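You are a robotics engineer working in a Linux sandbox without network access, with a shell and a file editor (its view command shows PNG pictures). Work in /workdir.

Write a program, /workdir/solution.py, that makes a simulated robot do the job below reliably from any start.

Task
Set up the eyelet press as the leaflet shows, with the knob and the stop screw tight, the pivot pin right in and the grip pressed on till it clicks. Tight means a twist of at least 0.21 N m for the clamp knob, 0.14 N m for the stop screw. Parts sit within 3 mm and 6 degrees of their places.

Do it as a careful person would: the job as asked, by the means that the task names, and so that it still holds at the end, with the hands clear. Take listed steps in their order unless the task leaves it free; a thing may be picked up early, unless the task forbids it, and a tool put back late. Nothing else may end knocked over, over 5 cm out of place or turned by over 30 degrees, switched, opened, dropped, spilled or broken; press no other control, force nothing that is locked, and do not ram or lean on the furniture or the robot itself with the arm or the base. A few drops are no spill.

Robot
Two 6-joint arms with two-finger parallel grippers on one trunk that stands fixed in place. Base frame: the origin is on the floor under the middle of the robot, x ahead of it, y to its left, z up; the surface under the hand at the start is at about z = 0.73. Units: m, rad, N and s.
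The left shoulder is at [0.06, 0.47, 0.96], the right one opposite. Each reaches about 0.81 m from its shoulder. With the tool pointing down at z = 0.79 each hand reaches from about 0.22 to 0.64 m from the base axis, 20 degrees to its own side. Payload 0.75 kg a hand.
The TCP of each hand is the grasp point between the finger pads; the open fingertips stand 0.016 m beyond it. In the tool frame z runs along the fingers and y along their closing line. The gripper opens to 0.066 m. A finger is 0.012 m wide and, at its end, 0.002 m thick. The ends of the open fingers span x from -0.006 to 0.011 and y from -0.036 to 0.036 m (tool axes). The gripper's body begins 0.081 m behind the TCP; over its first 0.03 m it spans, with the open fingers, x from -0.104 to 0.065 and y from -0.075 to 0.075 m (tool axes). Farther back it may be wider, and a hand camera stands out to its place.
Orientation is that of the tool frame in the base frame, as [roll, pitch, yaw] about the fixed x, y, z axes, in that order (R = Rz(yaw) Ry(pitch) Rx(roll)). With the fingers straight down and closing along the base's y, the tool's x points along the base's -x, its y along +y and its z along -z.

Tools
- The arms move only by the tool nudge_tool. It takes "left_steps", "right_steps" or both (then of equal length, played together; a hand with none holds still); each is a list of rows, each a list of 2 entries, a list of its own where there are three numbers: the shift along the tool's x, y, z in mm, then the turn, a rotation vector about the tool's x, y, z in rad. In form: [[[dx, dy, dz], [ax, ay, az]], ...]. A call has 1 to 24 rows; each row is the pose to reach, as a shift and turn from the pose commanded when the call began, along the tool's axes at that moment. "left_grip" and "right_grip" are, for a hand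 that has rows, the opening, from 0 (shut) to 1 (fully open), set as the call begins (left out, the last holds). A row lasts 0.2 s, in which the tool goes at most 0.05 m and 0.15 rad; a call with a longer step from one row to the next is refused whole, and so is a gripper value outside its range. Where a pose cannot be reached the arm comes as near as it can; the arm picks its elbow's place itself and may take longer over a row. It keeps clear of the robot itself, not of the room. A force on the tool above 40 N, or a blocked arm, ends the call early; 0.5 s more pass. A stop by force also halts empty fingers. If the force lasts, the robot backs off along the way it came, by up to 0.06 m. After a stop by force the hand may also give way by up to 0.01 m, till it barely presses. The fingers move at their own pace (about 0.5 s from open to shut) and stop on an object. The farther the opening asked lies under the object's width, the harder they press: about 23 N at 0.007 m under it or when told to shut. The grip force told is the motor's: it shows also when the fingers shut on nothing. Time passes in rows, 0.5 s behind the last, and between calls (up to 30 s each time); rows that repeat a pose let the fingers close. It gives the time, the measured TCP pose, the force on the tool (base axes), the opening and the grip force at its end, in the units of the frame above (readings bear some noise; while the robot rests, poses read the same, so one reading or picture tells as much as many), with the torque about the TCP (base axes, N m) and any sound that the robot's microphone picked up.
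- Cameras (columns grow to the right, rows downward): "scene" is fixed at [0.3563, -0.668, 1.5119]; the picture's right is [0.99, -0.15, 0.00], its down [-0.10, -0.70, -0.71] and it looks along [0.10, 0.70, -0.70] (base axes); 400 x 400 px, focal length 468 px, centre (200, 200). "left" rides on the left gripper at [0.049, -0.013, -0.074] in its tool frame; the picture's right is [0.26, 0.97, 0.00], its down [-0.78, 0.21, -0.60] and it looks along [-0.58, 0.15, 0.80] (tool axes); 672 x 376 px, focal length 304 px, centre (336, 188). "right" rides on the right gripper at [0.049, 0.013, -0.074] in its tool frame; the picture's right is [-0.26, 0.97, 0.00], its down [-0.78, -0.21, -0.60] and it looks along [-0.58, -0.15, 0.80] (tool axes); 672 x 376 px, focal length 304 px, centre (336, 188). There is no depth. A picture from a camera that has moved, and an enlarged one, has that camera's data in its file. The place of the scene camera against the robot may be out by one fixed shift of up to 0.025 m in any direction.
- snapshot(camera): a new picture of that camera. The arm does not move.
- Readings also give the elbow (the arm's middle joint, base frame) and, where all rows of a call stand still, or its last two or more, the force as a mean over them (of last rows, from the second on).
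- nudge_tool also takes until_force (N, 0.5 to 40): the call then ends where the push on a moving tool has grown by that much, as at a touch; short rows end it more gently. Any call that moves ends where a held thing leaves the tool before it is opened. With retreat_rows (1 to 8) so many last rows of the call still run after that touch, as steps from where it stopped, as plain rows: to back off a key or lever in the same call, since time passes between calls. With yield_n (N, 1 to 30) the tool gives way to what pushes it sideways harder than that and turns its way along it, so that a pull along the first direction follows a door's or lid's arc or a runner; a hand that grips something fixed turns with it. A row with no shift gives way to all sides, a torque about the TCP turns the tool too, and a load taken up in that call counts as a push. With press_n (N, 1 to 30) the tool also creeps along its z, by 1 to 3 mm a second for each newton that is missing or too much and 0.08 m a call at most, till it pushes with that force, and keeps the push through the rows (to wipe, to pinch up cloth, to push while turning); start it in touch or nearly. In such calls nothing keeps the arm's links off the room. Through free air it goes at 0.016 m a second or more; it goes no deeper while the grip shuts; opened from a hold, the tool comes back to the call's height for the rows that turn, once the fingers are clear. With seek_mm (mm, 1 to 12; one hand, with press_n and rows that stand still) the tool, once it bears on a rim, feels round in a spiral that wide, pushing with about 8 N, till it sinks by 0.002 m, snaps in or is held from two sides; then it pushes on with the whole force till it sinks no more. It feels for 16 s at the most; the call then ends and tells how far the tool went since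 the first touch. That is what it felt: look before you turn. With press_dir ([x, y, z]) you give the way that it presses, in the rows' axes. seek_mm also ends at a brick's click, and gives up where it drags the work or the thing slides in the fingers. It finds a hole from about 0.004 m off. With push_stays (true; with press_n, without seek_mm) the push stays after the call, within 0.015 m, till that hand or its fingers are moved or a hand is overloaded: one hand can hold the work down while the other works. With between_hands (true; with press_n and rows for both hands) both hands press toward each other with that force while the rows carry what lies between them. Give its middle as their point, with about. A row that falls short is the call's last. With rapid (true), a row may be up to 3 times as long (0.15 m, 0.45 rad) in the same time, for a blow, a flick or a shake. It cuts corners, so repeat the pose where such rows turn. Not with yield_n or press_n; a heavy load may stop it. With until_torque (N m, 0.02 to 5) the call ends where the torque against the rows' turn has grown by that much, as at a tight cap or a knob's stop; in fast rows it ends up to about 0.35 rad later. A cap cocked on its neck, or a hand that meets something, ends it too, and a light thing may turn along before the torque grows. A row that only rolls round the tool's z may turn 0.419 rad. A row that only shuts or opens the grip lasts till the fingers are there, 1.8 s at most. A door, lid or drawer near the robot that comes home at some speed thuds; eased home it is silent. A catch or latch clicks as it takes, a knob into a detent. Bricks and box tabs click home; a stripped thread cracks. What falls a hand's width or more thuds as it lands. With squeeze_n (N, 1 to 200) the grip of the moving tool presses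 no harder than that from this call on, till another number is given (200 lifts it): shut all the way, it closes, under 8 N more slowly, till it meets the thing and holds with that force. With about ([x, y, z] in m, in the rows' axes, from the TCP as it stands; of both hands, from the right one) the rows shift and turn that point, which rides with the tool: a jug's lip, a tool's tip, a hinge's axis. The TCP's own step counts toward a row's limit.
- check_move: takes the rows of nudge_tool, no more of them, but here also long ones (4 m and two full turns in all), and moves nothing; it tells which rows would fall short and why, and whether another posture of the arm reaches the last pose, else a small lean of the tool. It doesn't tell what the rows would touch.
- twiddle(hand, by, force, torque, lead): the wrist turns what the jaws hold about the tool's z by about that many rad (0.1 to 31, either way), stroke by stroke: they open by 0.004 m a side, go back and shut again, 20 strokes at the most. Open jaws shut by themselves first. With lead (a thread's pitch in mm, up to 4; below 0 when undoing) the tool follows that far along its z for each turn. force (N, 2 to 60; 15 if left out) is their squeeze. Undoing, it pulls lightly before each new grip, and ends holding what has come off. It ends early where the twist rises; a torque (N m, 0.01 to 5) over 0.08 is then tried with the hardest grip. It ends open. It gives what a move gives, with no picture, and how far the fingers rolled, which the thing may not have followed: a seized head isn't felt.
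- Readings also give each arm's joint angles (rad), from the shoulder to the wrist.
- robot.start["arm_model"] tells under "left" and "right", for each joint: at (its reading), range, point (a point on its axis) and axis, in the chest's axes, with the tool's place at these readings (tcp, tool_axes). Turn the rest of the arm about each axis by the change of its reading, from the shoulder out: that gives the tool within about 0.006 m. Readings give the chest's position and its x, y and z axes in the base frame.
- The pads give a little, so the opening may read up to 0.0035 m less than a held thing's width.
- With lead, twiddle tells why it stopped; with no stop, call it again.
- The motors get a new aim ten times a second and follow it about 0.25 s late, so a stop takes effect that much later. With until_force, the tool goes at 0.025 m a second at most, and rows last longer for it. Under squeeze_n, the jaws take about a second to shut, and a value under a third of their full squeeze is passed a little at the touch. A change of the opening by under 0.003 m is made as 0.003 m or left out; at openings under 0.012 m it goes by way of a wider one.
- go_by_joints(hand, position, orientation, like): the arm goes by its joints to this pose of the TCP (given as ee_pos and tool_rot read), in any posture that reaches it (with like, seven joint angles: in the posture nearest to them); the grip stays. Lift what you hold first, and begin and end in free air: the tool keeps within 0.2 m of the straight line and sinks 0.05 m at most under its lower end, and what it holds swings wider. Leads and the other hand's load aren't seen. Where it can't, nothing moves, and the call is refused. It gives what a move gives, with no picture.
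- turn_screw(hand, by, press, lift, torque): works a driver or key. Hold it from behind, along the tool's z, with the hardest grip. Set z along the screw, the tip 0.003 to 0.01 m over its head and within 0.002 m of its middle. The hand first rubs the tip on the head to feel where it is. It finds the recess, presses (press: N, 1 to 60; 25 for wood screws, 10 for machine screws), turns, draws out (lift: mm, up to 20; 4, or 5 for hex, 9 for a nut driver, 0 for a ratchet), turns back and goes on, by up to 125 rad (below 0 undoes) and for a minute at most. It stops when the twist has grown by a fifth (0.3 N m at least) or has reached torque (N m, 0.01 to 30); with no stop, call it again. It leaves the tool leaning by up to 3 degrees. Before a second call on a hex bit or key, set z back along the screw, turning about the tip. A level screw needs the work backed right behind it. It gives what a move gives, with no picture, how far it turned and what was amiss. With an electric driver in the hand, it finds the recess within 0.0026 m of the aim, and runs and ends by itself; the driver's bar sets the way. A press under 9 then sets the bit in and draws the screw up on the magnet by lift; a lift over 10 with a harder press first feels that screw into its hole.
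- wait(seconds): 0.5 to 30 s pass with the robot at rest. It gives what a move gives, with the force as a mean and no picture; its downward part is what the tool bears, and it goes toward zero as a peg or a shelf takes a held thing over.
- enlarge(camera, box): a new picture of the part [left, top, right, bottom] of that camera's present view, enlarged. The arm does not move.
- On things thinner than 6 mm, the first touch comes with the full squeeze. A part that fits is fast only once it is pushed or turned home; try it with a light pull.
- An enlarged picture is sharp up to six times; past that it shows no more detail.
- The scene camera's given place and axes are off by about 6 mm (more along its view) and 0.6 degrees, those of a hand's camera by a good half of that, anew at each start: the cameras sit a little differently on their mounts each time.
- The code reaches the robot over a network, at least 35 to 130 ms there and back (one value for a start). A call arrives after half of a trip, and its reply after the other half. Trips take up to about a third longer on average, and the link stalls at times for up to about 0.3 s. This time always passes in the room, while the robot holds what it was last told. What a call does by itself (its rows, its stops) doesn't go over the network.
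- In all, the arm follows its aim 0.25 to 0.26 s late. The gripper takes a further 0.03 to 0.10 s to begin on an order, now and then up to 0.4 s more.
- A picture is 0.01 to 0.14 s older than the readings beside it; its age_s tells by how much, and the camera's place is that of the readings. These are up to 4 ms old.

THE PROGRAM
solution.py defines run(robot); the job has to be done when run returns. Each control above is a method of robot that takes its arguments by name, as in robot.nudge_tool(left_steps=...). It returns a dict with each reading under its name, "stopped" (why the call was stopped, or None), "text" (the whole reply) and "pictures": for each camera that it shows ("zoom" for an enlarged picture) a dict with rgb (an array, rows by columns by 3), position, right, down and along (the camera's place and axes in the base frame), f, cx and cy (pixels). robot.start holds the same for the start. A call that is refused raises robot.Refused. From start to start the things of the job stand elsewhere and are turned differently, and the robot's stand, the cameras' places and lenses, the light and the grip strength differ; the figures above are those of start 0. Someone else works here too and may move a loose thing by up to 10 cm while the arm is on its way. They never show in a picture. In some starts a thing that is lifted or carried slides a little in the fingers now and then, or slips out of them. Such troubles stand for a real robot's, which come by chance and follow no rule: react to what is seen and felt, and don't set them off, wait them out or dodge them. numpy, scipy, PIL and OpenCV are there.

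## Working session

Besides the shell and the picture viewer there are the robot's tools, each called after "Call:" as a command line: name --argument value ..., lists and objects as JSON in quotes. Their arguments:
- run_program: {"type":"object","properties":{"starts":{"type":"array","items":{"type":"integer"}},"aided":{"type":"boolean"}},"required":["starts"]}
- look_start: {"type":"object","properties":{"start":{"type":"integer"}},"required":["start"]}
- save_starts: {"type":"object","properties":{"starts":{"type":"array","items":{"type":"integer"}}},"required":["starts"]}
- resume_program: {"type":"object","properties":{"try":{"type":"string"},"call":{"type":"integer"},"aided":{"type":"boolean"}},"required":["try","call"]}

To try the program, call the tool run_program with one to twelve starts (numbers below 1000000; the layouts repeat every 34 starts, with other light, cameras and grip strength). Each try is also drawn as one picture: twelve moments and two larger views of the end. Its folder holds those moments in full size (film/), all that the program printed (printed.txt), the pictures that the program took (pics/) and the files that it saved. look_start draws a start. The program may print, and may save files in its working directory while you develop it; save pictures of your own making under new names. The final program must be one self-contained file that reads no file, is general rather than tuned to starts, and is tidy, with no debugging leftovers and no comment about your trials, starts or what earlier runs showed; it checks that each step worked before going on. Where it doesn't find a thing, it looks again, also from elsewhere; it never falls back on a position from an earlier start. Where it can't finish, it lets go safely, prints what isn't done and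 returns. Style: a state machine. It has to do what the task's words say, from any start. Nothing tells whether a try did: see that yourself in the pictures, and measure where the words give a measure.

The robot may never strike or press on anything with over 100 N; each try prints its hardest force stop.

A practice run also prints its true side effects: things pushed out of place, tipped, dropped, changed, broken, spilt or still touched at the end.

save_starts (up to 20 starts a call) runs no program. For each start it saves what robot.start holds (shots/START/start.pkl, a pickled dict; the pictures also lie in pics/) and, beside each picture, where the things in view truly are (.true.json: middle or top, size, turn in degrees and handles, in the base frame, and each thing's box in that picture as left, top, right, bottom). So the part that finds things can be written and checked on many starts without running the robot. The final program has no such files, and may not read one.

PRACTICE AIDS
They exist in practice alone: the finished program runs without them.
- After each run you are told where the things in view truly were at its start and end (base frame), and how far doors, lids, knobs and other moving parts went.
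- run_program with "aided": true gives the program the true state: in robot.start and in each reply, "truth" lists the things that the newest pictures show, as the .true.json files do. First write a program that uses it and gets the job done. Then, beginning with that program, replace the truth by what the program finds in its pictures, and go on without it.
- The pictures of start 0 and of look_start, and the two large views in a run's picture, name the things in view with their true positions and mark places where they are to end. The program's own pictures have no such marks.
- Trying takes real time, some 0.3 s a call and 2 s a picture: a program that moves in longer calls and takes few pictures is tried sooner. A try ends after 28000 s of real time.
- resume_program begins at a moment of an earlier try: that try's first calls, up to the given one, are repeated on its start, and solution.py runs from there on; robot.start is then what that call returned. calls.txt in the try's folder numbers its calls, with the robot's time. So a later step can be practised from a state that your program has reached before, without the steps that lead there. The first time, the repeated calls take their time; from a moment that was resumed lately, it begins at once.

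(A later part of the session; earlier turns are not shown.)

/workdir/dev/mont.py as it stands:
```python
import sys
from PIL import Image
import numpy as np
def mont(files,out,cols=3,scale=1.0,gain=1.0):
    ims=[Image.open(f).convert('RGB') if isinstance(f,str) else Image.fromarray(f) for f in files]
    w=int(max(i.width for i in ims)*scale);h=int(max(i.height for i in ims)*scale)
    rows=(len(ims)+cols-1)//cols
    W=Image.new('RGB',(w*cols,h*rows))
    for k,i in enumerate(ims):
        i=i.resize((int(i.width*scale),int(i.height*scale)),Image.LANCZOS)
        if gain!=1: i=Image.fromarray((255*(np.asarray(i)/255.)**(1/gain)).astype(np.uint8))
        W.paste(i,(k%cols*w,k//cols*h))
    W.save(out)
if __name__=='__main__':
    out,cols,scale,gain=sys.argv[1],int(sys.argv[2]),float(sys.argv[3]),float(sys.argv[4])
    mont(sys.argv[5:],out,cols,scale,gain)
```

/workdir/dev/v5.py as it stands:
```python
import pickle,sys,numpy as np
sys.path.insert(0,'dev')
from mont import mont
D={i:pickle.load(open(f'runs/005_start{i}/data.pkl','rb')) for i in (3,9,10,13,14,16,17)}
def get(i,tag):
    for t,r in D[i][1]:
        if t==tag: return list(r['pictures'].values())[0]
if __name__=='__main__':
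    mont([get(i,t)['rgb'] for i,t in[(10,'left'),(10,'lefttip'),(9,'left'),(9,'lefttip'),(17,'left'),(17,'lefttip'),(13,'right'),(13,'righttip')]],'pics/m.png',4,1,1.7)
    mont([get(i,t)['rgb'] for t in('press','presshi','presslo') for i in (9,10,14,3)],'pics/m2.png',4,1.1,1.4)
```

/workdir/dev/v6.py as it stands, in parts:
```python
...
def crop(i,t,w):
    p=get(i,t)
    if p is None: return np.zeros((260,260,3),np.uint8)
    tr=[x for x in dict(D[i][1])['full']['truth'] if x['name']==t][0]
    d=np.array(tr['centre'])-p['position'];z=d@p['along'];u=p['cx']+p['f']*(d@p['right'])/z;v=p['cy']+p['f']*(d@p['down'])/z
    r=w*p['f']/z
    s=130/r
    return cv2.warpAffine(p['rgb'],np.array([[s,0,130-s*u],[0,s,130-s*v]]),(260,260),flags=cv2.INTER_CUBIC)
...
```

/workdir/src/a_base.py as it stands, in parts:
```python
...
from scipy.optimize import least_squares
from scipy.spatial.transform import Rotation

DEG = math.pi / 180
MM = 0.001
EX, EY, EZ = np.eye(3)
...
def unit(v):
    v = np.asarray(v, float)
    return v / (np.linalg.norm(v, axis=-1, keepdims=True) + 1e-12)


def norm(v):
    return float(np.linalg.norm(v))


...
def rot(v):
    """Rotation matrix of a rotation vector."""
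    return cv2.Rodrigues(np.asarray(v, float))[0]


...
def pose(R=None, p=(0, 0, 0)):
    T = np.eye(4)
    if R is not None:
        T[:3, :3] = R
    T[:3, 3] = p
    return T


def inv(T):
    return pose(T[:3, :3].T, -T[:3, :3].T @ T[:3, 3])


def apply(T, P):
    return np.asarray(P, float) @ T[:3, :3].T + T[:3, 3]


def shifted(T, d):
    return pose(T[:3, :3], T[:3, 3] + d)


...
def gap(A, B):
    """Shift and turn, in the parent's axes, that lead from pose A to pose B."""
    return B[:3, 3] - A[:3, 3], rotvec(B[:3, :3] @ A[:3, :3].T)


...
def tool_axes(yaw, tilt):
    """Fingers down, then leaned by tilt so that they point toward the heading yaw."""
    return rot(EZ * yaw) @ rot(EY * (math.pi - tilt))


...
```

View /workdir/pics/m.png

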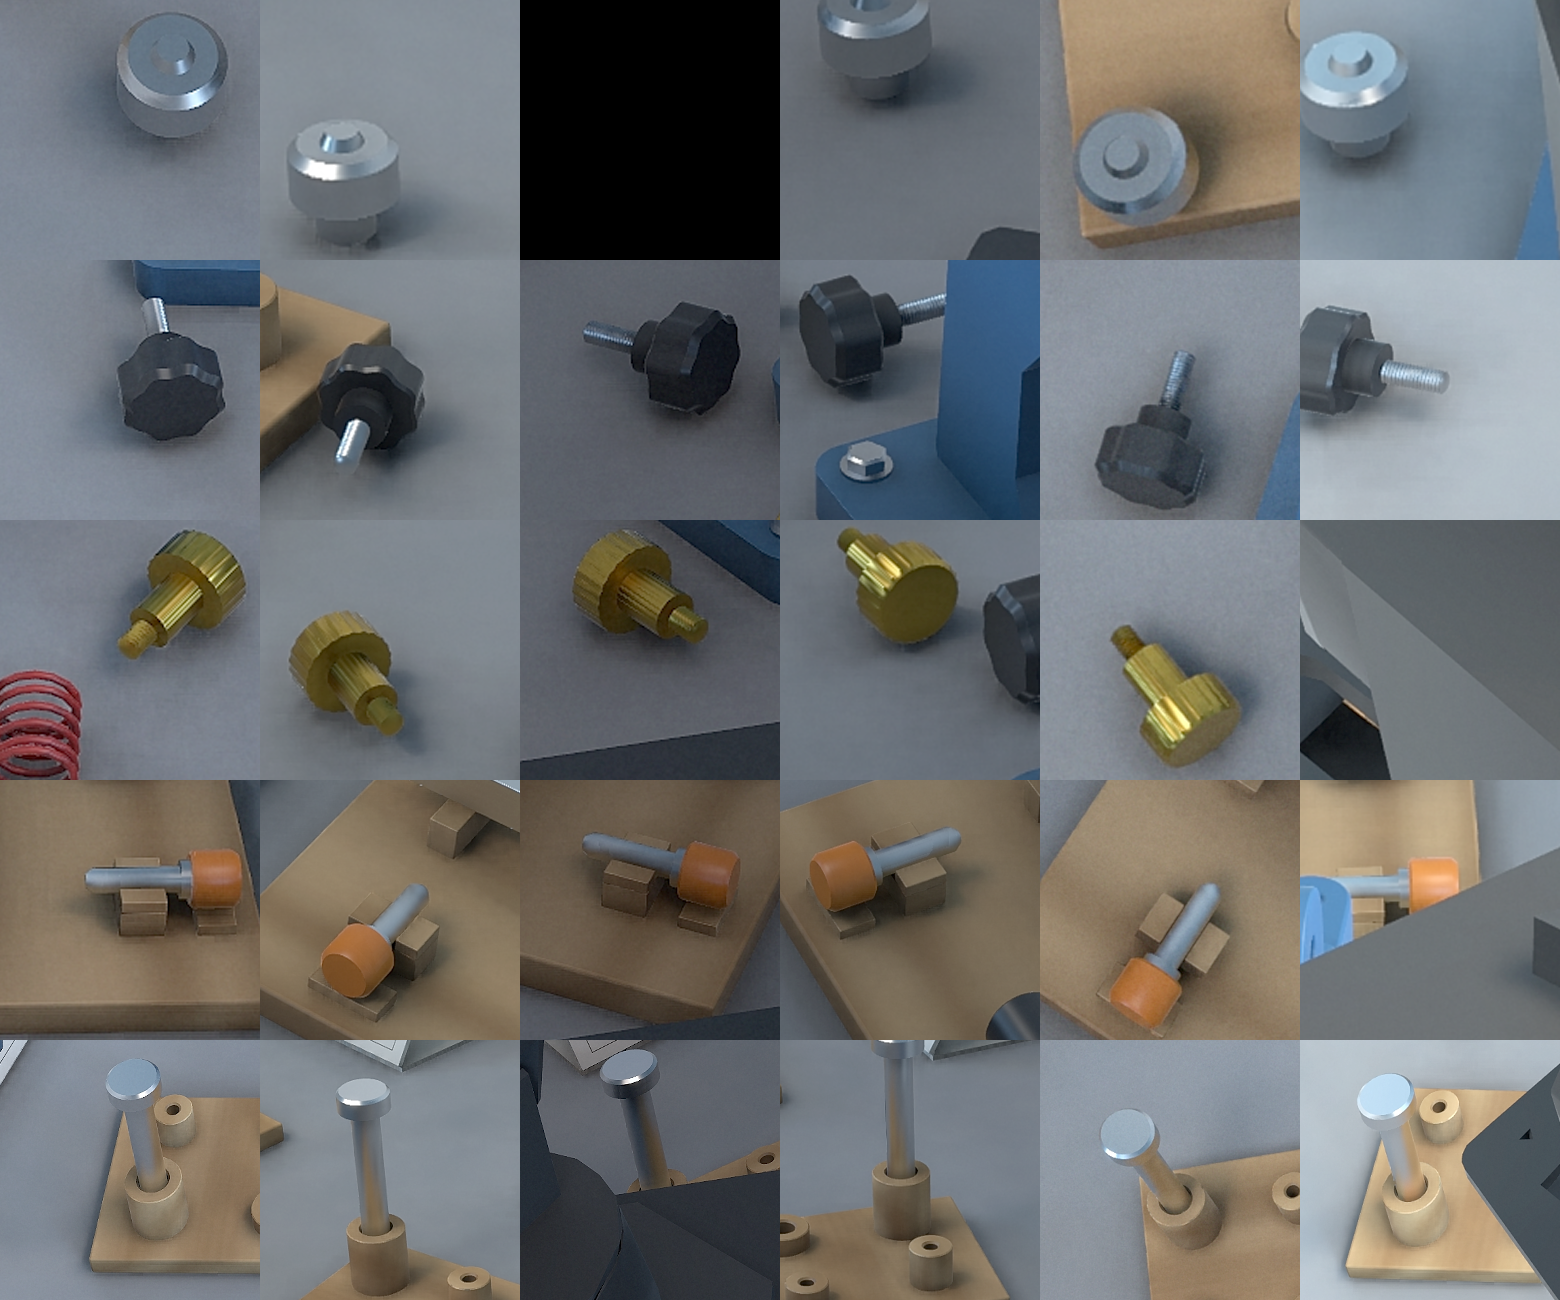

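```bash
cd /workdir; cat > dev/tri.py <<'EOF'
from v5 import *
exec(open('src/a_base.py').read())
np.set_printoptions(precision=1,suppress=True,linewidth=150)
S=[9,10,14,3];tags=['press','presshi','presslo']
F={'knob':[(792,354),(765,1176),(1125,342),(1069,1200),(1649,256),(1694,814),(1662,1099)],
'screw':[(341,206),(421,766),(382,896),(761,112),(810,616),(1233,197),(1308,676),(1245,966)],
'ram':[(317,716),(733,655),(1193,646),(1129,935)],
'pin':[(199,84),(177,559),(655,101),(656,600),(1070,149),(1046,598)],
'b--':[(295,1215),(789,1092),(1197,1153),(1633,748)],'b+-':[(419,1112),(668,1024),(1472,746)],
'b-+':[(96,285),(502,1256),(970,249),(1583,1254)],'b++':[(531,354),(1408,1251)],
'r-':[(241,1192),(754,1114),(1141,1146),(1604,1061)],'r+':[(680,1158),(1039,1117),(1601,1119)]}
X0={'knob':(-55,0,14),'screw':(0,-38,100),'ram':(0,0,100),'pin':(-15,40,150),'b--':(-32,-38,18),'b+-':(32,-38,18),'b-+':(-32,100,18),'b++':(32,100,18),'r-':(-32,-18,25),'r+':(-32,18,25)}
P0={9:(.39,-.05,0.05),10:(.45,.17,.6),14:(.42,-.05,-0.1),3:(.45,.0,0)}
names=list(F)
def cam(p,e):
    return pose(np.c_[p['right'],p['down'],p['along']]@rot(e),p['position'])
def unpack(x):
    return x[:30].reshape(10,3),x[30:].reshape(4,6)
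def res(x):
    X,C=unpack(x);r=[]
    for k,n in enumerate(names):
        for u,v in F[n]:
            i=u//440;p=get(S[i],tags[v//440]);T=inv(cam(p,C[i,3:]))@pose(rot(EZ*C[i,2]),[C[i,0],C[i,1],.73])
            c=apply(T,X[k]*MM)
            r+=[p['cx']+p['f']*c[0]/c[2]-(u%440)/1.1,p['cy']+p['f']*c[1]/c[2]-(v%440)/1.1]
    r+=list(C[:,3:].ravel()/0.008)+[X[2,0]*10,X[2,1]*10,X[1,0]*3,X[0,1]*3,(X[0,2]-14)*3]
    r+=list((X[4:8,2]-X[4:8,2].mean())*3)
    return r
x=np.r_[np.array([X0[n] for n in names]).ravel(),np.array([list(P0[s])+[0,0,0] for s in S]).ravel()]
o=least_squares(res,x,x_scale='jac');X,C=unpack(o.x)
print(np.std(o.fun));print(dict(zip(names,X)));print(C[:,:3]*[1000,1000,57.3])
V={}
for i in range(4):
    for t in tags:
        p=get(S[i],t);V[S[i],t]=(p,inv(cam(p,C[i,3:]))@pose(rot(EZ*C[i,2]),[C[i,0],C[i,1],.73]))
pickle.dump(V,open('dev/pressviews.pkl','wb'))
def ortho(p,T,o,a,b,ra,rb,s=4,gam=1.5):
    A,B=np.meshgrid(np.arange(ra[0],ra[1],np.sign(ra[1]-ra[0])/s),np.arange(rb[0],rb[1],np.sign(rb[1]-rb[0])/s))
    c=apply(T,(np.array(o)+A[...,None]*a+B[...,None]*b)*MM)
    im=cv2.remap(p['rgb'],(p['cx']-.5+p['f']*c[...,0]/c[...,2]).astype('f'),(p['cy']-.5+p['f']*c[...,1]/c[...,2]).astype('f'),cv2.INTER_CUBIC)
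    im=(255*(im/255.)**(1/gam)).astype(np.uint8)
    for u in range(-200,200,10):
        for v in range(-200,200,10):
            q=(int((u-ra[0])*s*np.sign(ra[1]-ra[0])),int((v-rb[0])*s*np.sign(rb[1]-rb[0])))
            cv2.circle(im,q,1,(255,255,0),-1)
            if v==0: cv2.putText(im,str(u),(q[0]-8,10),0,.35,(255,255,0))
            if u==0: cv2.putText(im,str(v),(0,q[1]+3),0,.35,(255,255,0))
    return im
mont([ortho(*V[9,'press'],(-15,0,0),EY,EZ,(120,-60),(175,-5)),ortho(*V[10,'press'],(-15,0,0),EY,EZ,(120,-60),(175,-5)),ortho(*V[14,'press'],(0,0,14),EY,EX,(120,-60),(80,-100)),ortho(*V[9,'press'],(0,0,X[8,2]),EY,EX,(120,-60),(80,-100))],'pics/m.png',2)
EOF
python3 dev/tri.py
```

```text
0.5464302563575579
{'knob': array([-61.5,   0.1,  14. ]), 'screw': array([  0.1, -38.5, 121.4]), 'ram': array([ -0. ,  -0. , 121.5]), 'pin': array([-14.3,  44.9, 166.7]), 'b--': array([-34.1, -38.6,  18.4]), 'b+-': array([ 33.8, -38.2,  18. ]), 'b-+': array([-33.7,  99.8,  18.4]), 'b++': array([33.6, 99.8, 18.2]), 'r-': array([-36.4, -19.2,  18.5]), 'r+': array([-36.5,  18.5,  18.4])}
[[391.7 -54.9   2.1]
 [443.3 172.9  33.1]
 [440.6 -47.5   3.3]
 [450.5 -18.2  -3.3]]
```

View /workdir/pics/m.png

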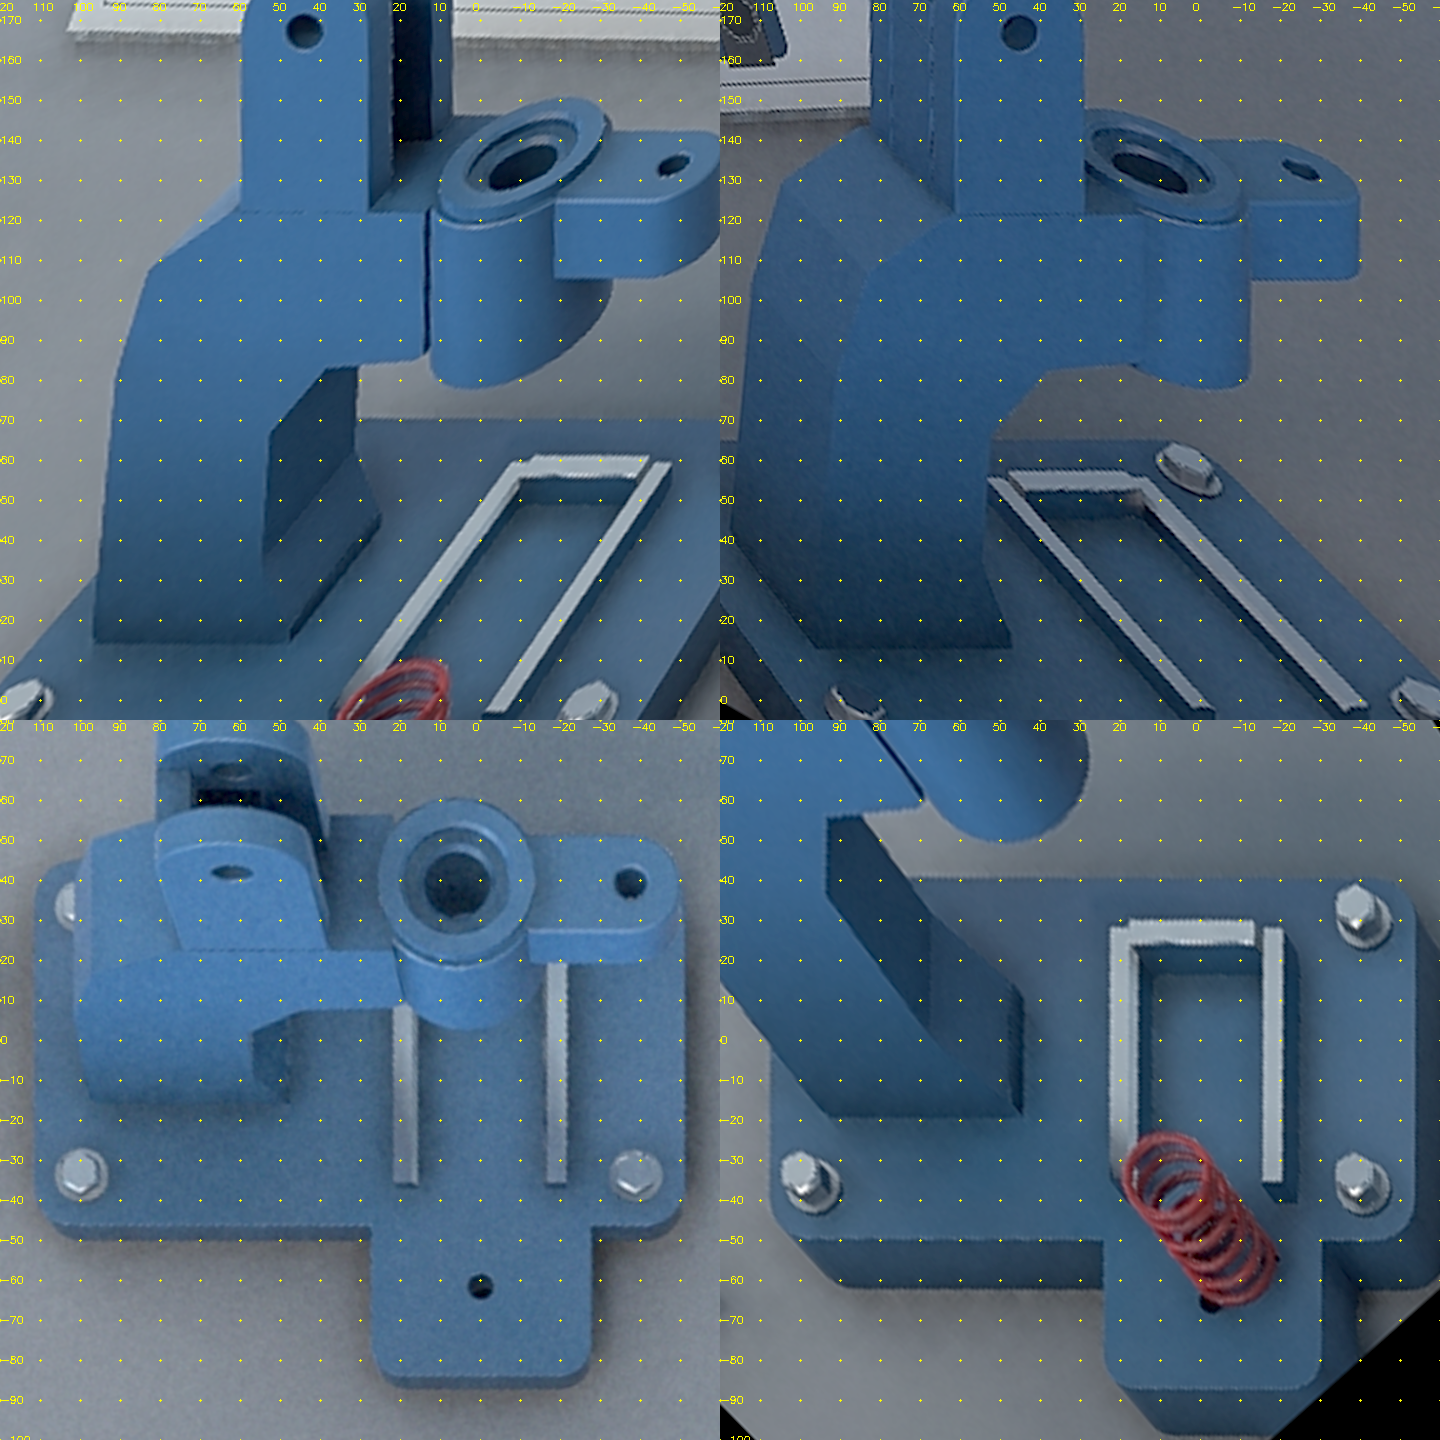

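```bash
cd /workdir; cat > dev/t3.py <<'EOF'
import time, os, pickle
def reading(r,h):
    return pose(Rotation.from_euler('xyz',r[h+'_tool_rot']).as_matrix(), r[h+'_ee_pos'])
def proj(p,X):
    d=np.asarray(X)-p['position'];z=d@p['along']
    return np.array([p['cx']+p['f']*(d@p['right'])/z,p['cy']+p['f']*(d@p['down'])/z]),z
def run(robot):
    s=robot.start;p=s['pictures']['scene'];out=[]
    def zoom(tag,X,rad,rd):
        uv,z=proj(p,X);r=max(34,rad*p['f']/z)
        uv=np.clip(uv,r,400-r)
        q=robot.enlarge(camera='scene',box=[int(uv[0]-r),int(uv[1]-r),int(uv[0]-r)+int(2*r),int(uv[1]-r)+int(2*r)])
        out.append((tag,q,rd))
    def go(h,T):
        return robot.go_by_joints(hand=h,position=list(T[:3,3]),orientation=list(Rotation.from_matrix(T[:3,:3]).as_euler('xyz')))
    go('left',pose(tool_axes(1.0,0),[0.2,0.7,1.1]))
    h='right'
    X=np.array([0.27,-0.17,1.08]);ray=unit(X-p['position'])
    z=unit(-EZ-ray*(-EZ@ray))
    for tag,R in(('x',np.c_[-ray,np.cross(z,-ray),z]),('y',np.c_[np.cross(ray,z),ray,z])):
        r=go(h,pose(R,X))
        for g in (1,0.35,0):
            r=robot.nudge_tool(right_steps=[[[0,0,0],[0,0,0]]]*4,right_grip=g)
            print(g,r['right_grip_width'],r['right_finger_force'])
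            if g==1: zoom(tag+'all',apply(reading(r,h),[-0.02,0,-0.09]),0.14,r)
            zoom(tag+str(g),apply(reading(r,h),[0,0,-0.03]),0.065,r)
            out.append(('hand'+tag+str(g),robot.snapshot(camera=h),r))
    pickle.dump((s,out),open('data.pkl','wb'))
EOF
cat src/a_base.py dev/t3.py > solution.py
```

```text
(no output)
```

Call:
run_program --starts '[17]' --aided true

```text
start 17: the program ran to its end; ended at 18 s after 23 calls; force stops 0; side effects: none; picture: runs/006_start17/film.png
truly, at the start (base frame, m): die shoe middle [0.242, 0.116, 0.735], turned 52.0 degrees; eyelet die middle [0.419, 0.479, 0.742], turned -79.0 degrees; return spring middle [0.24, 0.051, 0.743], turned -115.0 degrees; press ram middle [0.329, 0.451, 0.797], turned -72.0 degrees; press lever middle [0.452, -0.078, 0.762], turned 134.0 degrees; pivot pin middle [0.39, -0.009, 0.755], turned -101.0 degrees; clamp knob middle [0.426, 0.317, 0.744], turned 51.0 degrees; stop screw middle [0.291, 0.256, 0.741], turned 36.0 degrees; lever grip middle [0.374, -0.113, 0.759], turned -101.0 degrees; lever rest middle [0.411, -0.075, 0.742], turned -101.0 degrees; tooling rack middle [0.279, 0.405, 0.752], turned -72.0 degrees; eyelet press leaflet middle [0.663, 0.163, 0.863], turned -87.0 degrees
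truly, at the end (base frame, m): die shoe middle [0.242, 0.116, 0.735], turned 52.0 degrees; eyelet die middle [0.419, 0.479, 0.742], turned -79.0 degrees; return spring middle [0.24, 0.051, 0.743], turned -115.0 degrees; press ram middle [0.329, 0.451, 0.797], turned -72.0 degrees; press lever middle [0.452, -0.078, 0.762], turned 134.0 degrees; pivot pin middle [0.39, -0.009, 0.755], turned -101.0 degrees; clamp knob middle [0.426, 0.317, 0.744], turned 51.0 degrees; stop screw middle [0.291, 0.256, 0.741], turned 36.0 degrees; lever grip middle [0.374, -0.113, 0.759], turned -101.0 degrees; spring drum middle [0.262, 0.701, 0.746], turned -78.0 degrees; brake ring middle [0.273, 0.649, 0.751], turned -78.0 degrees; small parts board middle [0.24, 0.668, 0.741], turned -78.0 degrees; lever rest middle [0.411, -0.075, 0.742], turned -101.0 degrees; sewing tape leaflet middle [0.455, 0.885, 0.863], turned -78.0 degrees
1 0.066 0.0
0.35 0.0234 0.1
0 0.0 23.2
1 0.0658 0.0
0.35 0.0232 0.1
0 0.0 25.1
```

```bash
cd /workdir; cat > dev/util.py <<'EOF'
import pickle,sys,glob,os,time,numpy as np,cv2
sys.path.insert(0,'/workdir/dev')
from mont import mont
for _f in sorted(glob.glob('/workdir/src/*.py')): exec(compile(open(_f).read(),_f,'exec'))
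np.set_printoptions(precision=2,suppress=True,linewidth=170)
def reading(r,h):
    return pose(Rotation.from_euler('xyz',r[h+'_tool_rot']).as_matrix(), r[h+'_ee_pos'])
def campose(p): return pose(Rotation.from_matrix(np.c_[p['right'],p['down'],p['along']]).as_matrix(),p['position'])
def ortho(p,T,o,a,b,ra,rb,s=4,gam=1.5,grid=10):
    A,B=np.meshgrid(np.arange(ra[0],ra[1],np.sign(ra[1]-ra[0])/s),np.arange(rb[0],rb[1],np.sign(rb[1]-rb[0])/s))
    c=apply(T,(np.array(o)+A[...,None]*a+B[...,None]*b)*MM)
    im=cv2.remap(p['rgb'],(p['cx']-.5+p['f']*c[...,0]/c[...,2]).astype('f'),(p['cy']-.5+p['f']*c[...,1]/c[...,2]).astype('f'),cv2.INTER_CUBIC)
    im=(255*(im/255.)**(1/gam)).astype(np.uint8)
    for u in range(-300,300,grid):
        for v in range(-300,300,grid):
            q=(int((u-ra[0])*s*np.sign(ra[1]-ra[0])),int((v-rb[0])*s*np.sign(rb[1]-rb[0])))
            cv2.circle(im,q,1,(255,255,0),-1)
            if v==0: cv2.putText(im,str(u),(q[0]-8,10),0,.3,(255,0,0))
            if u==0: cv2.putText(im,str(v),(0,q[1]+3),0,.3,(255,0,0))
    return im
EOF
cat > dev/v7.py <<'EOF'
from util import *
s,out=pickle.load(open(sorted(glob.glob('runs/006*/data.pkl'))[0],'rb'))
O={t:(list(q['pictures'].values())[0],r) for t,q,r in out}
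def V(t): return O[t][0],inv(campose(O[t][0]))@reading(O[t][1],'right')
a=np.hstack([ortho(*V('xall'),(0,0,0),EY,EZ,(-110,110),(-220,40),2.5),ortho(*V('yall'),(0,0,0),EX,EZ,(-130,90),(-220,40),2.5)])
b=np.hstack([ortho(*V('x0.35'),(10,0,0),EY,EZ,(-55,55),(-90,35),5),ortho(*V('y0'),(0,0,0),EX,EZ,(-50,60),(-90,35),5)])
mont([np.vstack([a,b])],'pics/m.png',1)
mont([O['handx1'][0]['rgb'],O['handy0.35'][0]['rgb']],'pics/m2.png',2,1,1.6)
print(inv(reading(s,'right'))@campose(s['pictures']['right'])*1000,inv(reading(s,'left'))@campose(s['pictures']['left'])*1000)
EOF
python3 dev/v7.py
```

```text
[[-254.99 -775.06 -578.16   47.97]
 [ 966.94 -204.48 -152.34   12.21]
 [  -0.15 -597.89  801.57  -75.34]
 [   0.      0.      0.   1000.  ]] [[ 257.03 -775.09 -577.21   47.69]
 [ 966.4   205.98  153.74  -13.34]
 [  -0.27 -597.34  801.99  -74.51]
 [   0.      0.      0.   1000.  ]]
```

View /workdir/pics/m.png

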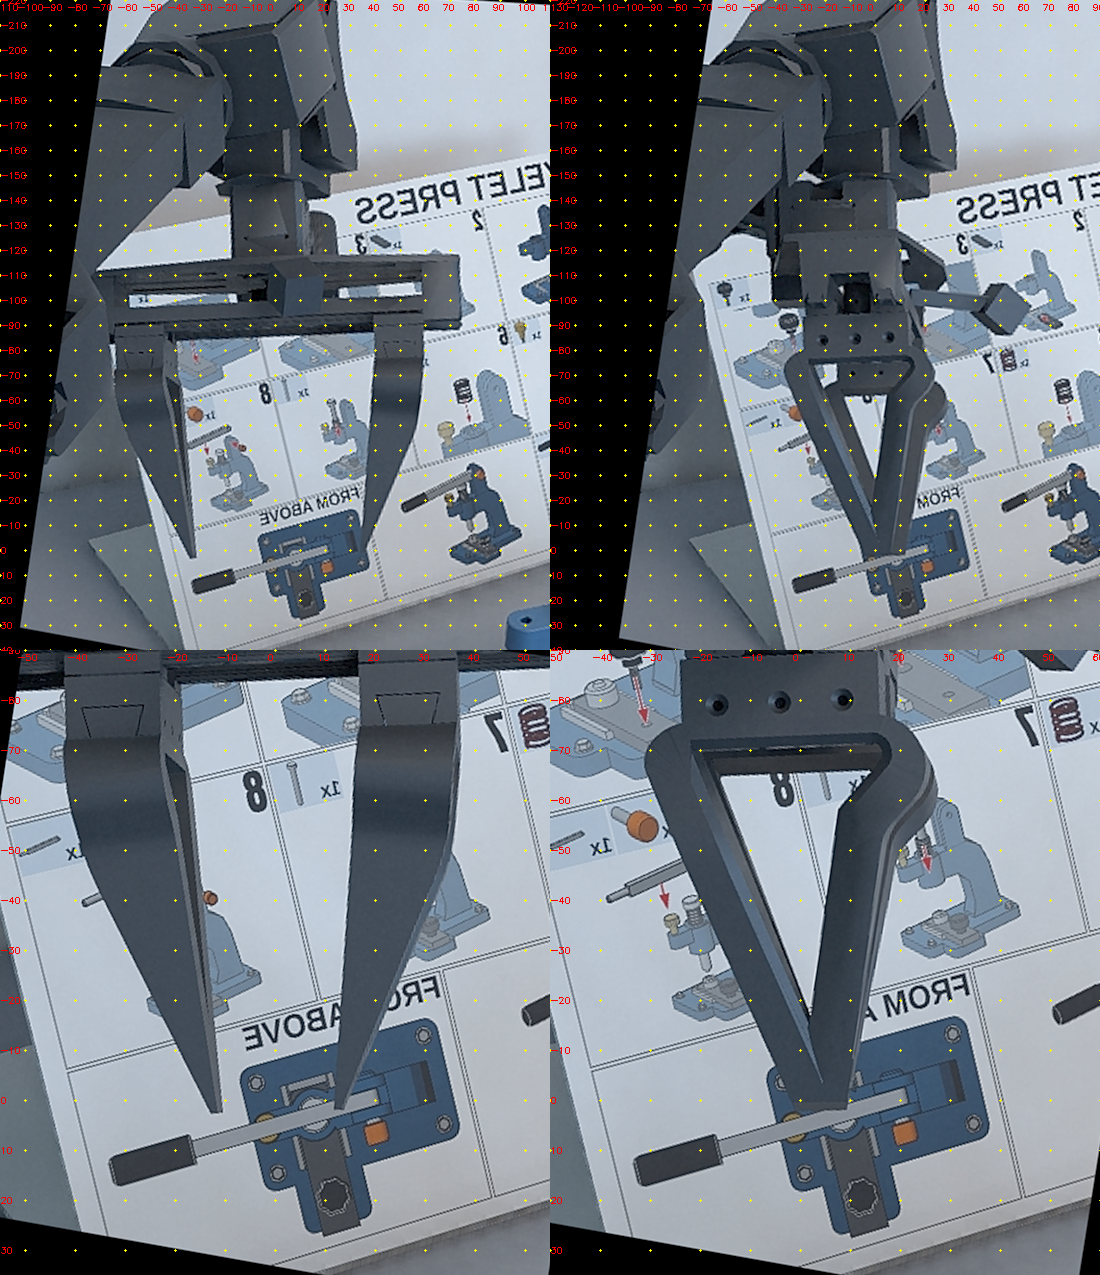

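View /workdir/pics/m2.png

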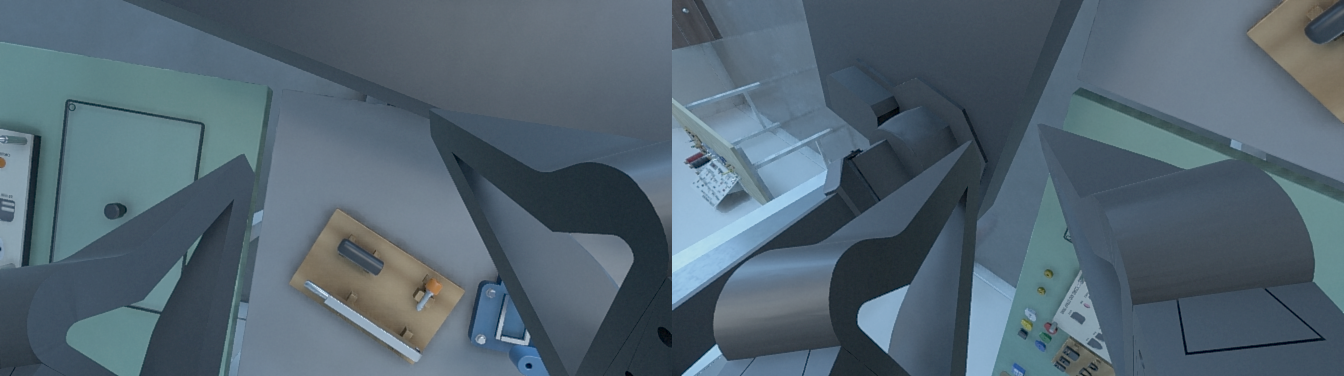

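```bash
cd /workdir; cat > src/b_shape.py <<'EOF'


# ------------------------------------------------------------------ shapes

ALONG_X = pose(np.array([[0, 0, 1.0], [1, 0, 0], [0, 1, 0]]))
ALONG_Y = pose(np.array([[0, 1.0, 0], [0, 0, 1], [1, 0, 0]]))
UPRIGHT = np.eye(4)


def at(x, y, z=0.0, frame=UPRIGHT):
    return shifted(frame, (x, y, z))


def arc(x, y, r, start, end, n=8):
    return [(x + r * math.cos(a), y + r * math.sin(a)) for a in np.linspace(start, end, n + 1) * DEG]


def rect(x0, x1, y0, y1):
    return [(x0, y0), (x1, y0), (x1, y1), (x0, y1)]


class Shape:
    """A rigid thing: edge samples to find it by, convex pieces for sight and clearance.

    It is drawn up in millimetres and kept in metres.
    """

    def __init__(self, step=1.0):
        self.step, self.rows, self.pieces = step, [], []

    def edge(self, a, b, n1, n2, frame=UPRIGHT):
        a, b = apply(frame, a), apply(frame, b)
        n = int(norm(b - a) / self.step + 0.3183) or 1
        s = (np.arange(n)[:, None] + 0.5) / n
        rest = np.r_[unit(b - a), frame[:3, :3] @ unit(n1), frame[:3, :3] @ unit(n2), norm(b - a) / n * MM]
        self.rows.append(np.c_[(a + s * (b - a)) * MM, np.tile(rest, (n, 1))])

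    def solid(self, points, frame=UPRIGHT):
        self.pieces.append(apply(frame, points) * MM)

    def slab(self, outline, lo, hi, frame=UPRIGHT):
        self.solid([(x, y, z) for x, y in outline for z in (lo, hi)], frame)

    def prism(self, outline, lo, hi, frame=UPRIGHT, foot=True, solid=True):
        """An anticlockwise outline drawn out from lo to hi."""
        P = np.c_[np.array(outline, float), np.zeros(len(outline))]
        Q = np.roll(P, -1, 0)
        N = np.cross(Q - P, EZ)
        for i in range(len(P)):
            self.edge(P[i] + EZ * hi, Q[i] + EZ * hi, N[i], EZ, frame)
            self.edge(P[i] + EZ * lo, P[i] + EZ * hi, N[i], N[i - 1], frame)
            if foot:
                self.edge(P[i] + EZ * lo, Q[i] + EZ * lo, N[i], -EZ, frame)
        if solid:
            self.slab(outline, lo, hi, frame)

    def lathe(self, profile, frame=UPRIGHT, n=40):
        """A turned surface; the profile (r, z) runs with the material on its left."""
        P = np.array(profile, float)
        slope = unit(np.diff(P, axis=0))

        def point(i, a):
            return np.array([P[i, 0] * math.cos(a), P[i, 0] * math.sin(a), P[i, 1]])

        def normal(i, a):
            return np.array([slope[i, 1] * math.cos(a), slope[i, 1] * math.sin(a), -slope[i, 0]])

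        h = math.pi / n
        for a in np.arange(n) * 2 * h:
            for i in range(len(P) - 1):
                if i:
                    self.edge(point(i, a - h), point(i, a + h), normal(i - 1, a), normal(i, a), frame)
                if slope[i, 1] > 0.05:
                    self.edge(point(i, a), point(i + 1, a), normal(i, a - h), normal(i, a + h), frame)

    def rod(self, profile, frame=UPRIGHT):
        self.solid([(x, y, z) for r, z in profile for x, y in arc(0, 0, r, 0, 337.5, 15)], frame)

    def hole(self, r, z, frame=UPRIGHT):
        self.lathe([(r + 1, z), (r, z), (r, z - 1)], frame, 24)

    def done(self):
        planes = [np.unique(ConvexHull(p).equations.round(6), axis=0) for p in self.pieces]
        self.planes = np.vstack(planes)
        self.starts = np.cumsum([0] + [len(p) for p in planes[:-1]])
        corners = np.vstack(self.pieces)
        self.middle = (corners.min(0) + corners.max(0)) / 2
        self.radius = np.linalg.norm(corners - self.middle, axis=1).max()
        rows = np.vstack(self.rows) if self.rows else np.zeros((0, 13))
        self.P, self.D, self.A, self.B, self.length = rows[:, :3], rows[:, 3:6], rows[:, 6:9], rows[:, 9:12], rows[:, 12]
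        self.sharp = (self.A * self.B).sum(1) < math.cos(24 * DEG)
        return self

    def distance(self, P):
        """A lower bound of each point's distance; below zero inside."""
        d = P @ self.planes[:, :3].T + self.planes[:, 3]
        return np.maximum.reduceat(d, self.starts, axis=1).min(1)

    def hides(self, P, eye, grow):
        """Which points the shape, grown by so much, hides from the eye."""
        a = (P @ self.planes[:, :3].T + (self.planes[:, 3] - grow)).astype(np.float32)
        b = (self.planes[:, :3] @ eye + (self.planes[:, 3] - grow)).astype(np.float32)
        rise = b - a
        t = -a / np.where(np.abs(rise) < 1e-9, np.float32(1e-9), rise)
        enter = np.maximum.reduceat(np.where(rise < 0, t, 0), self.starts, axis=1)
        leave = np.minimum.reduceat(np.where(rise >= 0, t, 1), self.starts, axis=1)
        return (np.maximum(enter, 0) < np.minimum(leave, 1)).any(1)

    def facing(self, eye):
        """The samples that would show as an edge from the eye, and which of them lie on an outline."""
        v = eye - self.P
        a, b = (v * self.A).sum(1) > 0, (v * self.B).sum(1) > 0
        index = np.flatnonzero(np.where(self.sharp, a | b, a != b))
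        return index, (a != b)[index]
EOF
sed -i 's/^from scipy.spatial.transform import Rotation/from scipy.spatial import ConvexHull\nfrom scipy.spatial.transform import Rotation/' src/a_base.py
cat > src/d_vision.py <<'EOF'


# ------------------------------------------------------------ edge fitting

class View:
    """A picture with its lens, the camera's pose T and the shapes that stand in the way."""

    def __init__(self, picture, T, screens=()):
        self.rgb = np.asarray(picture["rgb"], np.uint8)
        self.f, self.centre = float(picture["f"]), np.array([picture["cx"], picture["cy"]], float) - 0.5
        self.size = np.array(self.rgb.shape[1::-1])
        self.T, self.screens = T, list(screens)
        self.soft = cv2.GaussianBlur(20 * np.sqrt(self.rgb.astype(np.float32) + 12), (0, 0), 0.8)
        self._maps = None

    def project(self, P):
        c = (np.asarray(P) - self.T[:3, 3]) @ self.T[:3, :3]
        z = np.maximum(c[..., 2], 1e-3)
        return self.centre + self.f * c[..., :2] / z[..., None], z

    def rays(self, uv):
        n = (np.asarray(uv, float) - self.centre) / self.f
        return np.concatenate([n, np.ones(n.shape[:-1] + (1,))], -1) @ self.T[:3, :3].T

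    def on_level(self, uv, z):
        d = self.rays(uv)
        return self.T[:3, 3] + d * ((z - self.T[2, 3]) / np.minimum(d[..., 2:], -1e-3))

    def inside(self, uv, margin=3):
        return ((uv >= margin) & (uv <= self.size - 1 - margin)).all(-1)

    def open_to(self, P, others=(), grow=0.0006):
        """Which points are in the picture and hidden neither by the fingers nor by the other shapes."""
        free = self.inside(self.project(P)[0])
        for shape, T in [(s, self.T @ C) for s, C in self.screens] + list(others):
            back = inv(T)
            Q, eye = apply(back, P), apply(back, self.T[:3, 3])
            near = free & (np.linalg.norm(np.cross(unit(Q - eye), shape.middle - eye), axis=1) < shape.radius + grow)
            if near.any():
                free[near] = ~shape.hides(Q[near], eye, grow)
        return free

    def samples(self, shape, T, others=(), most=700):
        """Indices of edge samples of a shape that show in this view, spread evenly in the picture."""
        eye = apply(inv(T), self.T[:3, 3])
        index = shape.facing(eye)[0]
        uv = self.project(apply(T, shape.P[index]))[0]
        keep = self.inside(uv)
        index, uv = index[keep], uv[keep]
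        ahead = self.project(apply(T, shape.P[index] + shape.D[index] * shape.length[index, None]))[0]
        run = np.cumsum(np.minimum(np.linalg.norm(ahead - uv, axis=1), 12))
        if len(index):
            index = index[np.diff(np.r_[0, run] // max(2.0, run[-1] / most)) > 0]
        index = index[~shape.hides(shape.P[index], eye, -0.0003)]
        return index[self.open_to(apply(T, shape.P[index]), others)]

    def normals(self, P, D):
        uv, z = self.project(P)
        t = unit(self.project(P + D * 1e-4)[0] - uv)
        return uv, np.c_[-t[:, 1], t[:, 0]], z

    def peaks(self, uv, n, reach):
        """Places and strengths of the edges met within reach along each normal."""
        s = np.arange(-reach - 2, reach + 3, dtype=float)
        t = np.c_[n[:, 1], -n[:, 0]]
        line = 0
        for side in (-2.4, -1.2, 0, 1.2, 2.4):
            grid = ((uv + side * t)[:, None] + s[None, :, None] * n[:, None]).astype(np.float32)
            line = line + cv2.remap(self.soft, grid, None, cv2.INTER_LINEAR, borderMode=cv2.BORDER_REPLICATE)
        d = (line[:, 2:] - line[:, :-2]) / 10
        grey = d.mean(2)
        g = np.sqrt(grey ** 2 + 1.5 * ((d - grey[..., None]) ** 2).sum(2))
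        a, b, c = g[:, :-2], g[:, 1:-1], g[:, 2:]
        top = (b >= a) & (b > c)
        place = s[2:-2] + np.clip(0.5 * (a - c) / np.minimum(a - 2 * b + c, -1e-6), -0.5, 0.5)
        floor = max(0.3, float(np.percentile(g, 25)))
        strength = np.maximum(b - 1.3 * min(floor, 0.8), 0)
        return place, np.where(top, strength / (strength + 1.2), 0)

    def maps(self):
        """For eight directions, how much each pixel looks like an edge across that direction."""
        if self._maps is None:
            gx, gy = (cv2.Sobel(self.soft, cv2.CV_32F, i, 1 - i) / 8 for i in (1, 0))

            def product(a, b):
                return cv2.GaussianBlur(1.5 * (a * b).sum(2) - 3.5 * a.mean(2) * b.mean(2), (0, 0), 0.8)

            xx, xy, yy = product(gx, gx), product(gx, gy), product(gy, gy)
            size = np.hypot(xx - yy, 2 * xy) + 1e-6
            g = np.maximum(np.sqrt(size) - 1.3 * np.sqrt(np.median(size)), 0)
            g = g / (g + 1.2)
            self._maps = [g * np.maximum(((xx - yy) * math.cos(a) + 2 * xy * math.sin(a)) / size, 0) ** 2
                          for a in np.arange(8) * math.pi / 4]
            self._blurred = {}
        return self._maps

    def response(self, blur):
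        maps = self.maps()
        if blur not in self._blurred:
            stack = np.array([cv2.GaussianBlur(m, (0, 0), blur) for m in maps])
            self._blurred[blur] = stack - 0.7 * stack.mean(0)
        return self._blurred[blur]

    def slide(self, shape, T, reach, others=(), blur=1.5, most=300):
        """The best match of the shape's edges when shifted in the picture: (score, shift in pixels, count)."""
        index = self.samples(shape, T, others, most)
        if len(index) < 12:
            return 0.0, np.zeros(2), 0
        uv, n, _ = self.normals(apply(T, shape.P[index]), shape.D[index] @ T[:3, :3].T)
        way = np.rint(np.arctan2(n[:, 1], n[:, 0]) * 8 / math.pi).astype(int) % 8
        stack, (w, h) = self.response(blur), self.size
        total = np.zeros((2 * reach + 1, 2 * reach + 1), np.float32)
        for k, (u, v) in zip(way, np.rint(uv).astype(int) - reach):
            u0, v0, u1, v1 = max(u, 0), max(v, 0), min(u + 2 * reach + 1, w), min(v + 2 * reach + 1, h)
            total[v0 - v:v1 - v, u0 - u:u1 - u] += stack[k, v0:v1, u0:u1]
        v, u = np.unravel_index(total.argmax(), total.shape)
        return float(total[v, u]) / len(index), np.array([u, v], float) - reach, len(index)


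def spread(shift, turn, R=None):
    """Information matrix of a pose that is known to within shift (m) and turn (rad) along the axes R."""
    sigma = np.r_[np.ones(3) * shift, np.ones(3) * turn]
    M = np.kron(np.eye(2), np.eye(3) if R is None else R)
    return M @ np.diag(1 / sigma ** 2) @ M.T


def nudged(T, x):
    return pose(rot(x[3:]) @ T[:3, :3], T[:3, 3] + x[:3])


class Fit:
    """A fitted pose T, its information matrix, the share of edges found (support) and their number."""

    def __init__(self, T, info=None, support=0.0, count=0, matches=()):
        self.T, self.support, self.count, self.matches = T, support, count, matches
        self.info = np.zeros((6, 6)) if info is None else info


def fit_edges(shape, T, views, prior, others=(), widths=(6, 4, 2.5, 1.5, 1.0), anchor=None, most=700):
    """Moves a shape from T until its edges lie on those of the views; the prior ties it to the anchor."""
    anchor = T if anchor is None else anchor
    result = Fit(T)
    for width in widths:
        found = []
        for view in views:
            index = view.samples(shape, T, others, most)
            if len(index) >= 6:
                uv, n, _ = view.normals(apply(T, shape.P[index]), shape.D[index] @ T[:3, :3].T)
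                found.append((view, index, uv, n) + view.peaks(uv, n, int(2.5 * width + 1.5)))
        count = sum(len(f[1]) for f in found)
        if count < 12:
            return Fit(T)
        for _ in range(4):
            H, b, agree, matches = np.zeros((6, 6)), np.zeros(6), 0.0, []
            for view, index, uv0, n, place, strength in found:
                P = apply(T, shape.P[index])
                uv, z = view.project(P)
                off = place - ((uv - uv0) * n).sum(1)[:, None]
                weight = strength * np.exp(-0.5 * (off / width) ** 2)
                rows, best = np.arange(len(P)), weight.argmax(1)
                off, weight = off[rows, best], weight[rows, best]
                g = (np.c_[n * view.f, -((uv - view.centre) * n).sum(1)] / z[:, None]) @ view.T[:3, :3].T
                J = np.c_[g, np.cross(P - T[:3, 3], g)]
                H += J.T @ (J * weight[:, None])
                b += J.T @ (off * weight)
                agree += weight.sum()
                matches.append((view, index, off, weight, J))
            trust = 1 / (width ** 2 * max(1.0, count / 80))
            step = np.linalg.solve(H * trust + prior, b * trust + prior @ np.concatenate(gap(T, anchor)))
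            T = nudged(T, step)
        result = Fit(T, H * trust, agree / count, count, matches)
    return result
EOF
cat > src/c_models.py <<'EOF'


def V(x):
    return x


def press_shape():
    """Origin on the bench under the ram; x is the way the shoe slides in, y points to the column."""
    s = Shape(1.5)
    w, front, back, r, top = V(45.0), V(-50.0), V(110.0), V(10.0), V(14.0)
    tw, tip, tr = V(27.0), V(-83.0), V(8.0)
    plate = (arc(r - w, front + r, r, 180, 270) + arc(w - r, front + r, r, 270, 360)
             + arc(w - r, back - r, r, 0, 90) + arc(r - w, back - r, r, 90, 180))
    tongue = [(-w, tw)] + arc(tip + tr, tw - tr, tr, 90, 180) + arc(tip + tr, tr - tw, tr, 180, 270) + [(-w, -tw)]
    s.prism(plate + tongue, 0, top, solid=False)
    s.slab(plate, -2, top)
    s.slab(tongue + [(0, 0)], -2, top)
    s.hole(V(3.1), top, at(V(-61.0), 0))
    bx, washer, thick = V(33.5), V(6.5), V(1.0)
    for y in (V(-38.0), V(98.5)):
        for x in (-bx, bx):
            s.lathe([(washer, top), (washer, top + thick), (0, top + thick)], at(x, y), 24)
            s.rod([(4.8, top), (4.8, top + 4.6)], at(x, y))
    inner, outer, near, far, high = V(15.6), V(21.5), V(-36.0), V(28.0), V(19.0)
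    s.prism(rect(near, far, inner, outer), top, high)
    s.prism(rect(near, far, -outer, -inner), top, high)
    half = V(15.0)
    s.prism(rect(V(22.0), V(28.0), -half, half), top, V(21.0))
    deck, cw = V(121.0), V(15.0)
    spine = [(V(95.0), top), (V(90.0), V(82.0)), (V(82.0), V(107.0)), (V(60.0), deck)]
    neck = V(13.0)
    throat = [(neck, deck), (neck, V(85.0)), (V(38.0), V(82.0)), (V(52.0), V(68.0)), (V(54.0), V(29.0)), (V(46.0), top)]
    s.prism(spine + throat, -cw, cw, ALONG_X, solid=False)
    for piece in (spine + throat[3:5], spine[2:] + throat[:3], spine[2:] + throat[2:4], spine[:2] + throat[4:]):
        s.slab(piece, -cw, cw, ALONG_X)
    guide, chin, ring, brim, seat = V(18.0), V(80.0), V(17.0), V(124.0), V(12.0)
    s.lathe([(0, chin), (guide, chin), (guide, deck), (ring, deck)])
    s.lathe([(ring, deck), (ring, brim), (seat, brim), (seat, deck)])
    s.hole(V(7.3), deck)
    s.rod([(guide, chin), (guide, deck)])
    nose, ny = V(11.0), V(-38.0)
    s.prism([(-nose, -12)] + arc(0, ny, nose, 180, 360, 16) + [(nose, -12)], V(103.0), deck)
    s.hole(V(3.1), deck, at(0, V(-38.0)))
    py, pz, cheek, slot, face, eye = V(44.0), V(165.0), V(16.0), V(6.6), V(14.6), V(4.2)
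    outline = [(py - cheek, deck - 2), (py + cheek, deck - 2)] + arc(py, V(165.0), cheek, 0, 180, 16)
    s.prism(outline, -face, -slot, ALONG_X)
    s.prism(outline, slot, face, ALONG_X)
    s.hole(eye, face, at(0, py, pz, pose(rot(-EY * 90 * DEG))))
    s.slab(rect(-slot - 1, slot + 1, py + 9, py + cheek), deck, pz + 6)
    return s.done()


def board(a,b,h):
    s=Shape(2); s.prism(rect(-a/2,a/2,-b/2,b/2),0,h); return s.done()
EOF
cat >> dev/util.py <<'EOF'
def draw(view,items,scale=1,gam=1.4,others=(),most=3000):
    im=(255*(view.rgb/255.)**(1/gam)).astype(np.uint8)
    im=cv2.resize(im,None,fx=scale,fy=scale,interpolation=cv2.INTER_CUBIC)
    cols=[(255,255,0),(0,255,0),(255,0,255),(0,255,255),(255,0,0),(255,255,255)]
    for k,(shape,T) in enumerate(items):
        i=view.samples(shape,T,others,most)
        uv=(view.project(apply(T,shape.P[i]))[0]+.5)*scale-.5
        for u,v in np.rint(uv).astype(int): im[v,u]=cols[k%6]
    return im
def vortho(view,T,*a,**k):
    return ortho(dict(rgb=view.rgb,f=view.f,cx=view.centre[0]+.5,cy=view.centre[1]+.5),inv(view.T)@T,*a,**k)
EOF
cat > dev/v8.py <<'EOF'
from util import *
from v5 import get,D
t=time.time();S=press_shape();print(time.time()-t,len(S.P),len(S.planes))
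Vs=pickle.load(open('dev/pressviews.pkl','rb'));ims=[]
for i in (9,10,14,3):
    vs=[View(Vs[i,t][0],inv(Vs[i,t][1])) for t in('press','presshi','presslo')]
    t=time.time();f=fit_edges(S,np.eye(4),vs,spread(.02,.05));print(time.time()-t,f.support,f.count,f.T[:3,3]*1000)
    if i in(9,10): ims.append(draw(vs[0],[(S,f.T)],1.8))
for name,B in(('tooling rack',board(108,190,12)),('lever rest',board(210,130,12))):
    i=14;p=get(i,name);tr=[x for x in dict(D[i][1])['full']['truth'] if x['name']==name][0]
    v=View(p,campose(p));T=pose(rot(EZ*tr['yaw']*DEG),tr['centre'][:2]+[.73])
    sc,sh,n=v.slide(B,T,50);T[:3,3]=v.on_level(v.project(T[:3,3])[0]+sh,.73)
    f=fit_edges(B,T,[v],spread(.03,[.005,.005,.05]));print(sc,sh,f.support)
    if name=='lever rest': ims.append(vortho(v,f.T,(0,0,22),EX,EY,(-115,115),(75,-75),3.2))
    else: ims.append(vortho(v,f.T,(0,0,12),EY,EX,(-115,115),(-75,75),3.2))
W=np.zeros((720+480,1472,3),np.uint8);W[:720,:1440]=np.hstack(ims[:2]);W[720:]=np.hstack(ims[2:])
mont([W],'pics/m.png',1)
EOF
python3 dev/v8.py
```

```text
0.04651832580566406 5108 265
0.07825183868408203 0.6087707477066844 1696 [-6.69 -4.38  6.35]
0.0761871337890625 0.6079899903112189 1741 [-8.18  6.2   6.43]
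0.07162094116210938 0.6336028998542532 1540 [-5.18 -0.87 13.76]
0.06700444221496582 0.7000923248965216 1368 [-1.5   6.61  5.5 ]Traceback (most recent call last):
  File "/workdir/dev/v8.py", line 10, in <module>
    i=14;p=get(i,name);tr=[x for x in dict(D[i][1])['full']['truth'] if x['name']==name][0]
                          ~~~~~~~~~~~~~~~~~~~~~~~~~~~~~~~~~~~~~~~~~~~~~~~~~~~~~~~~~~~~~~^^^
IndexError: list index out of range
```

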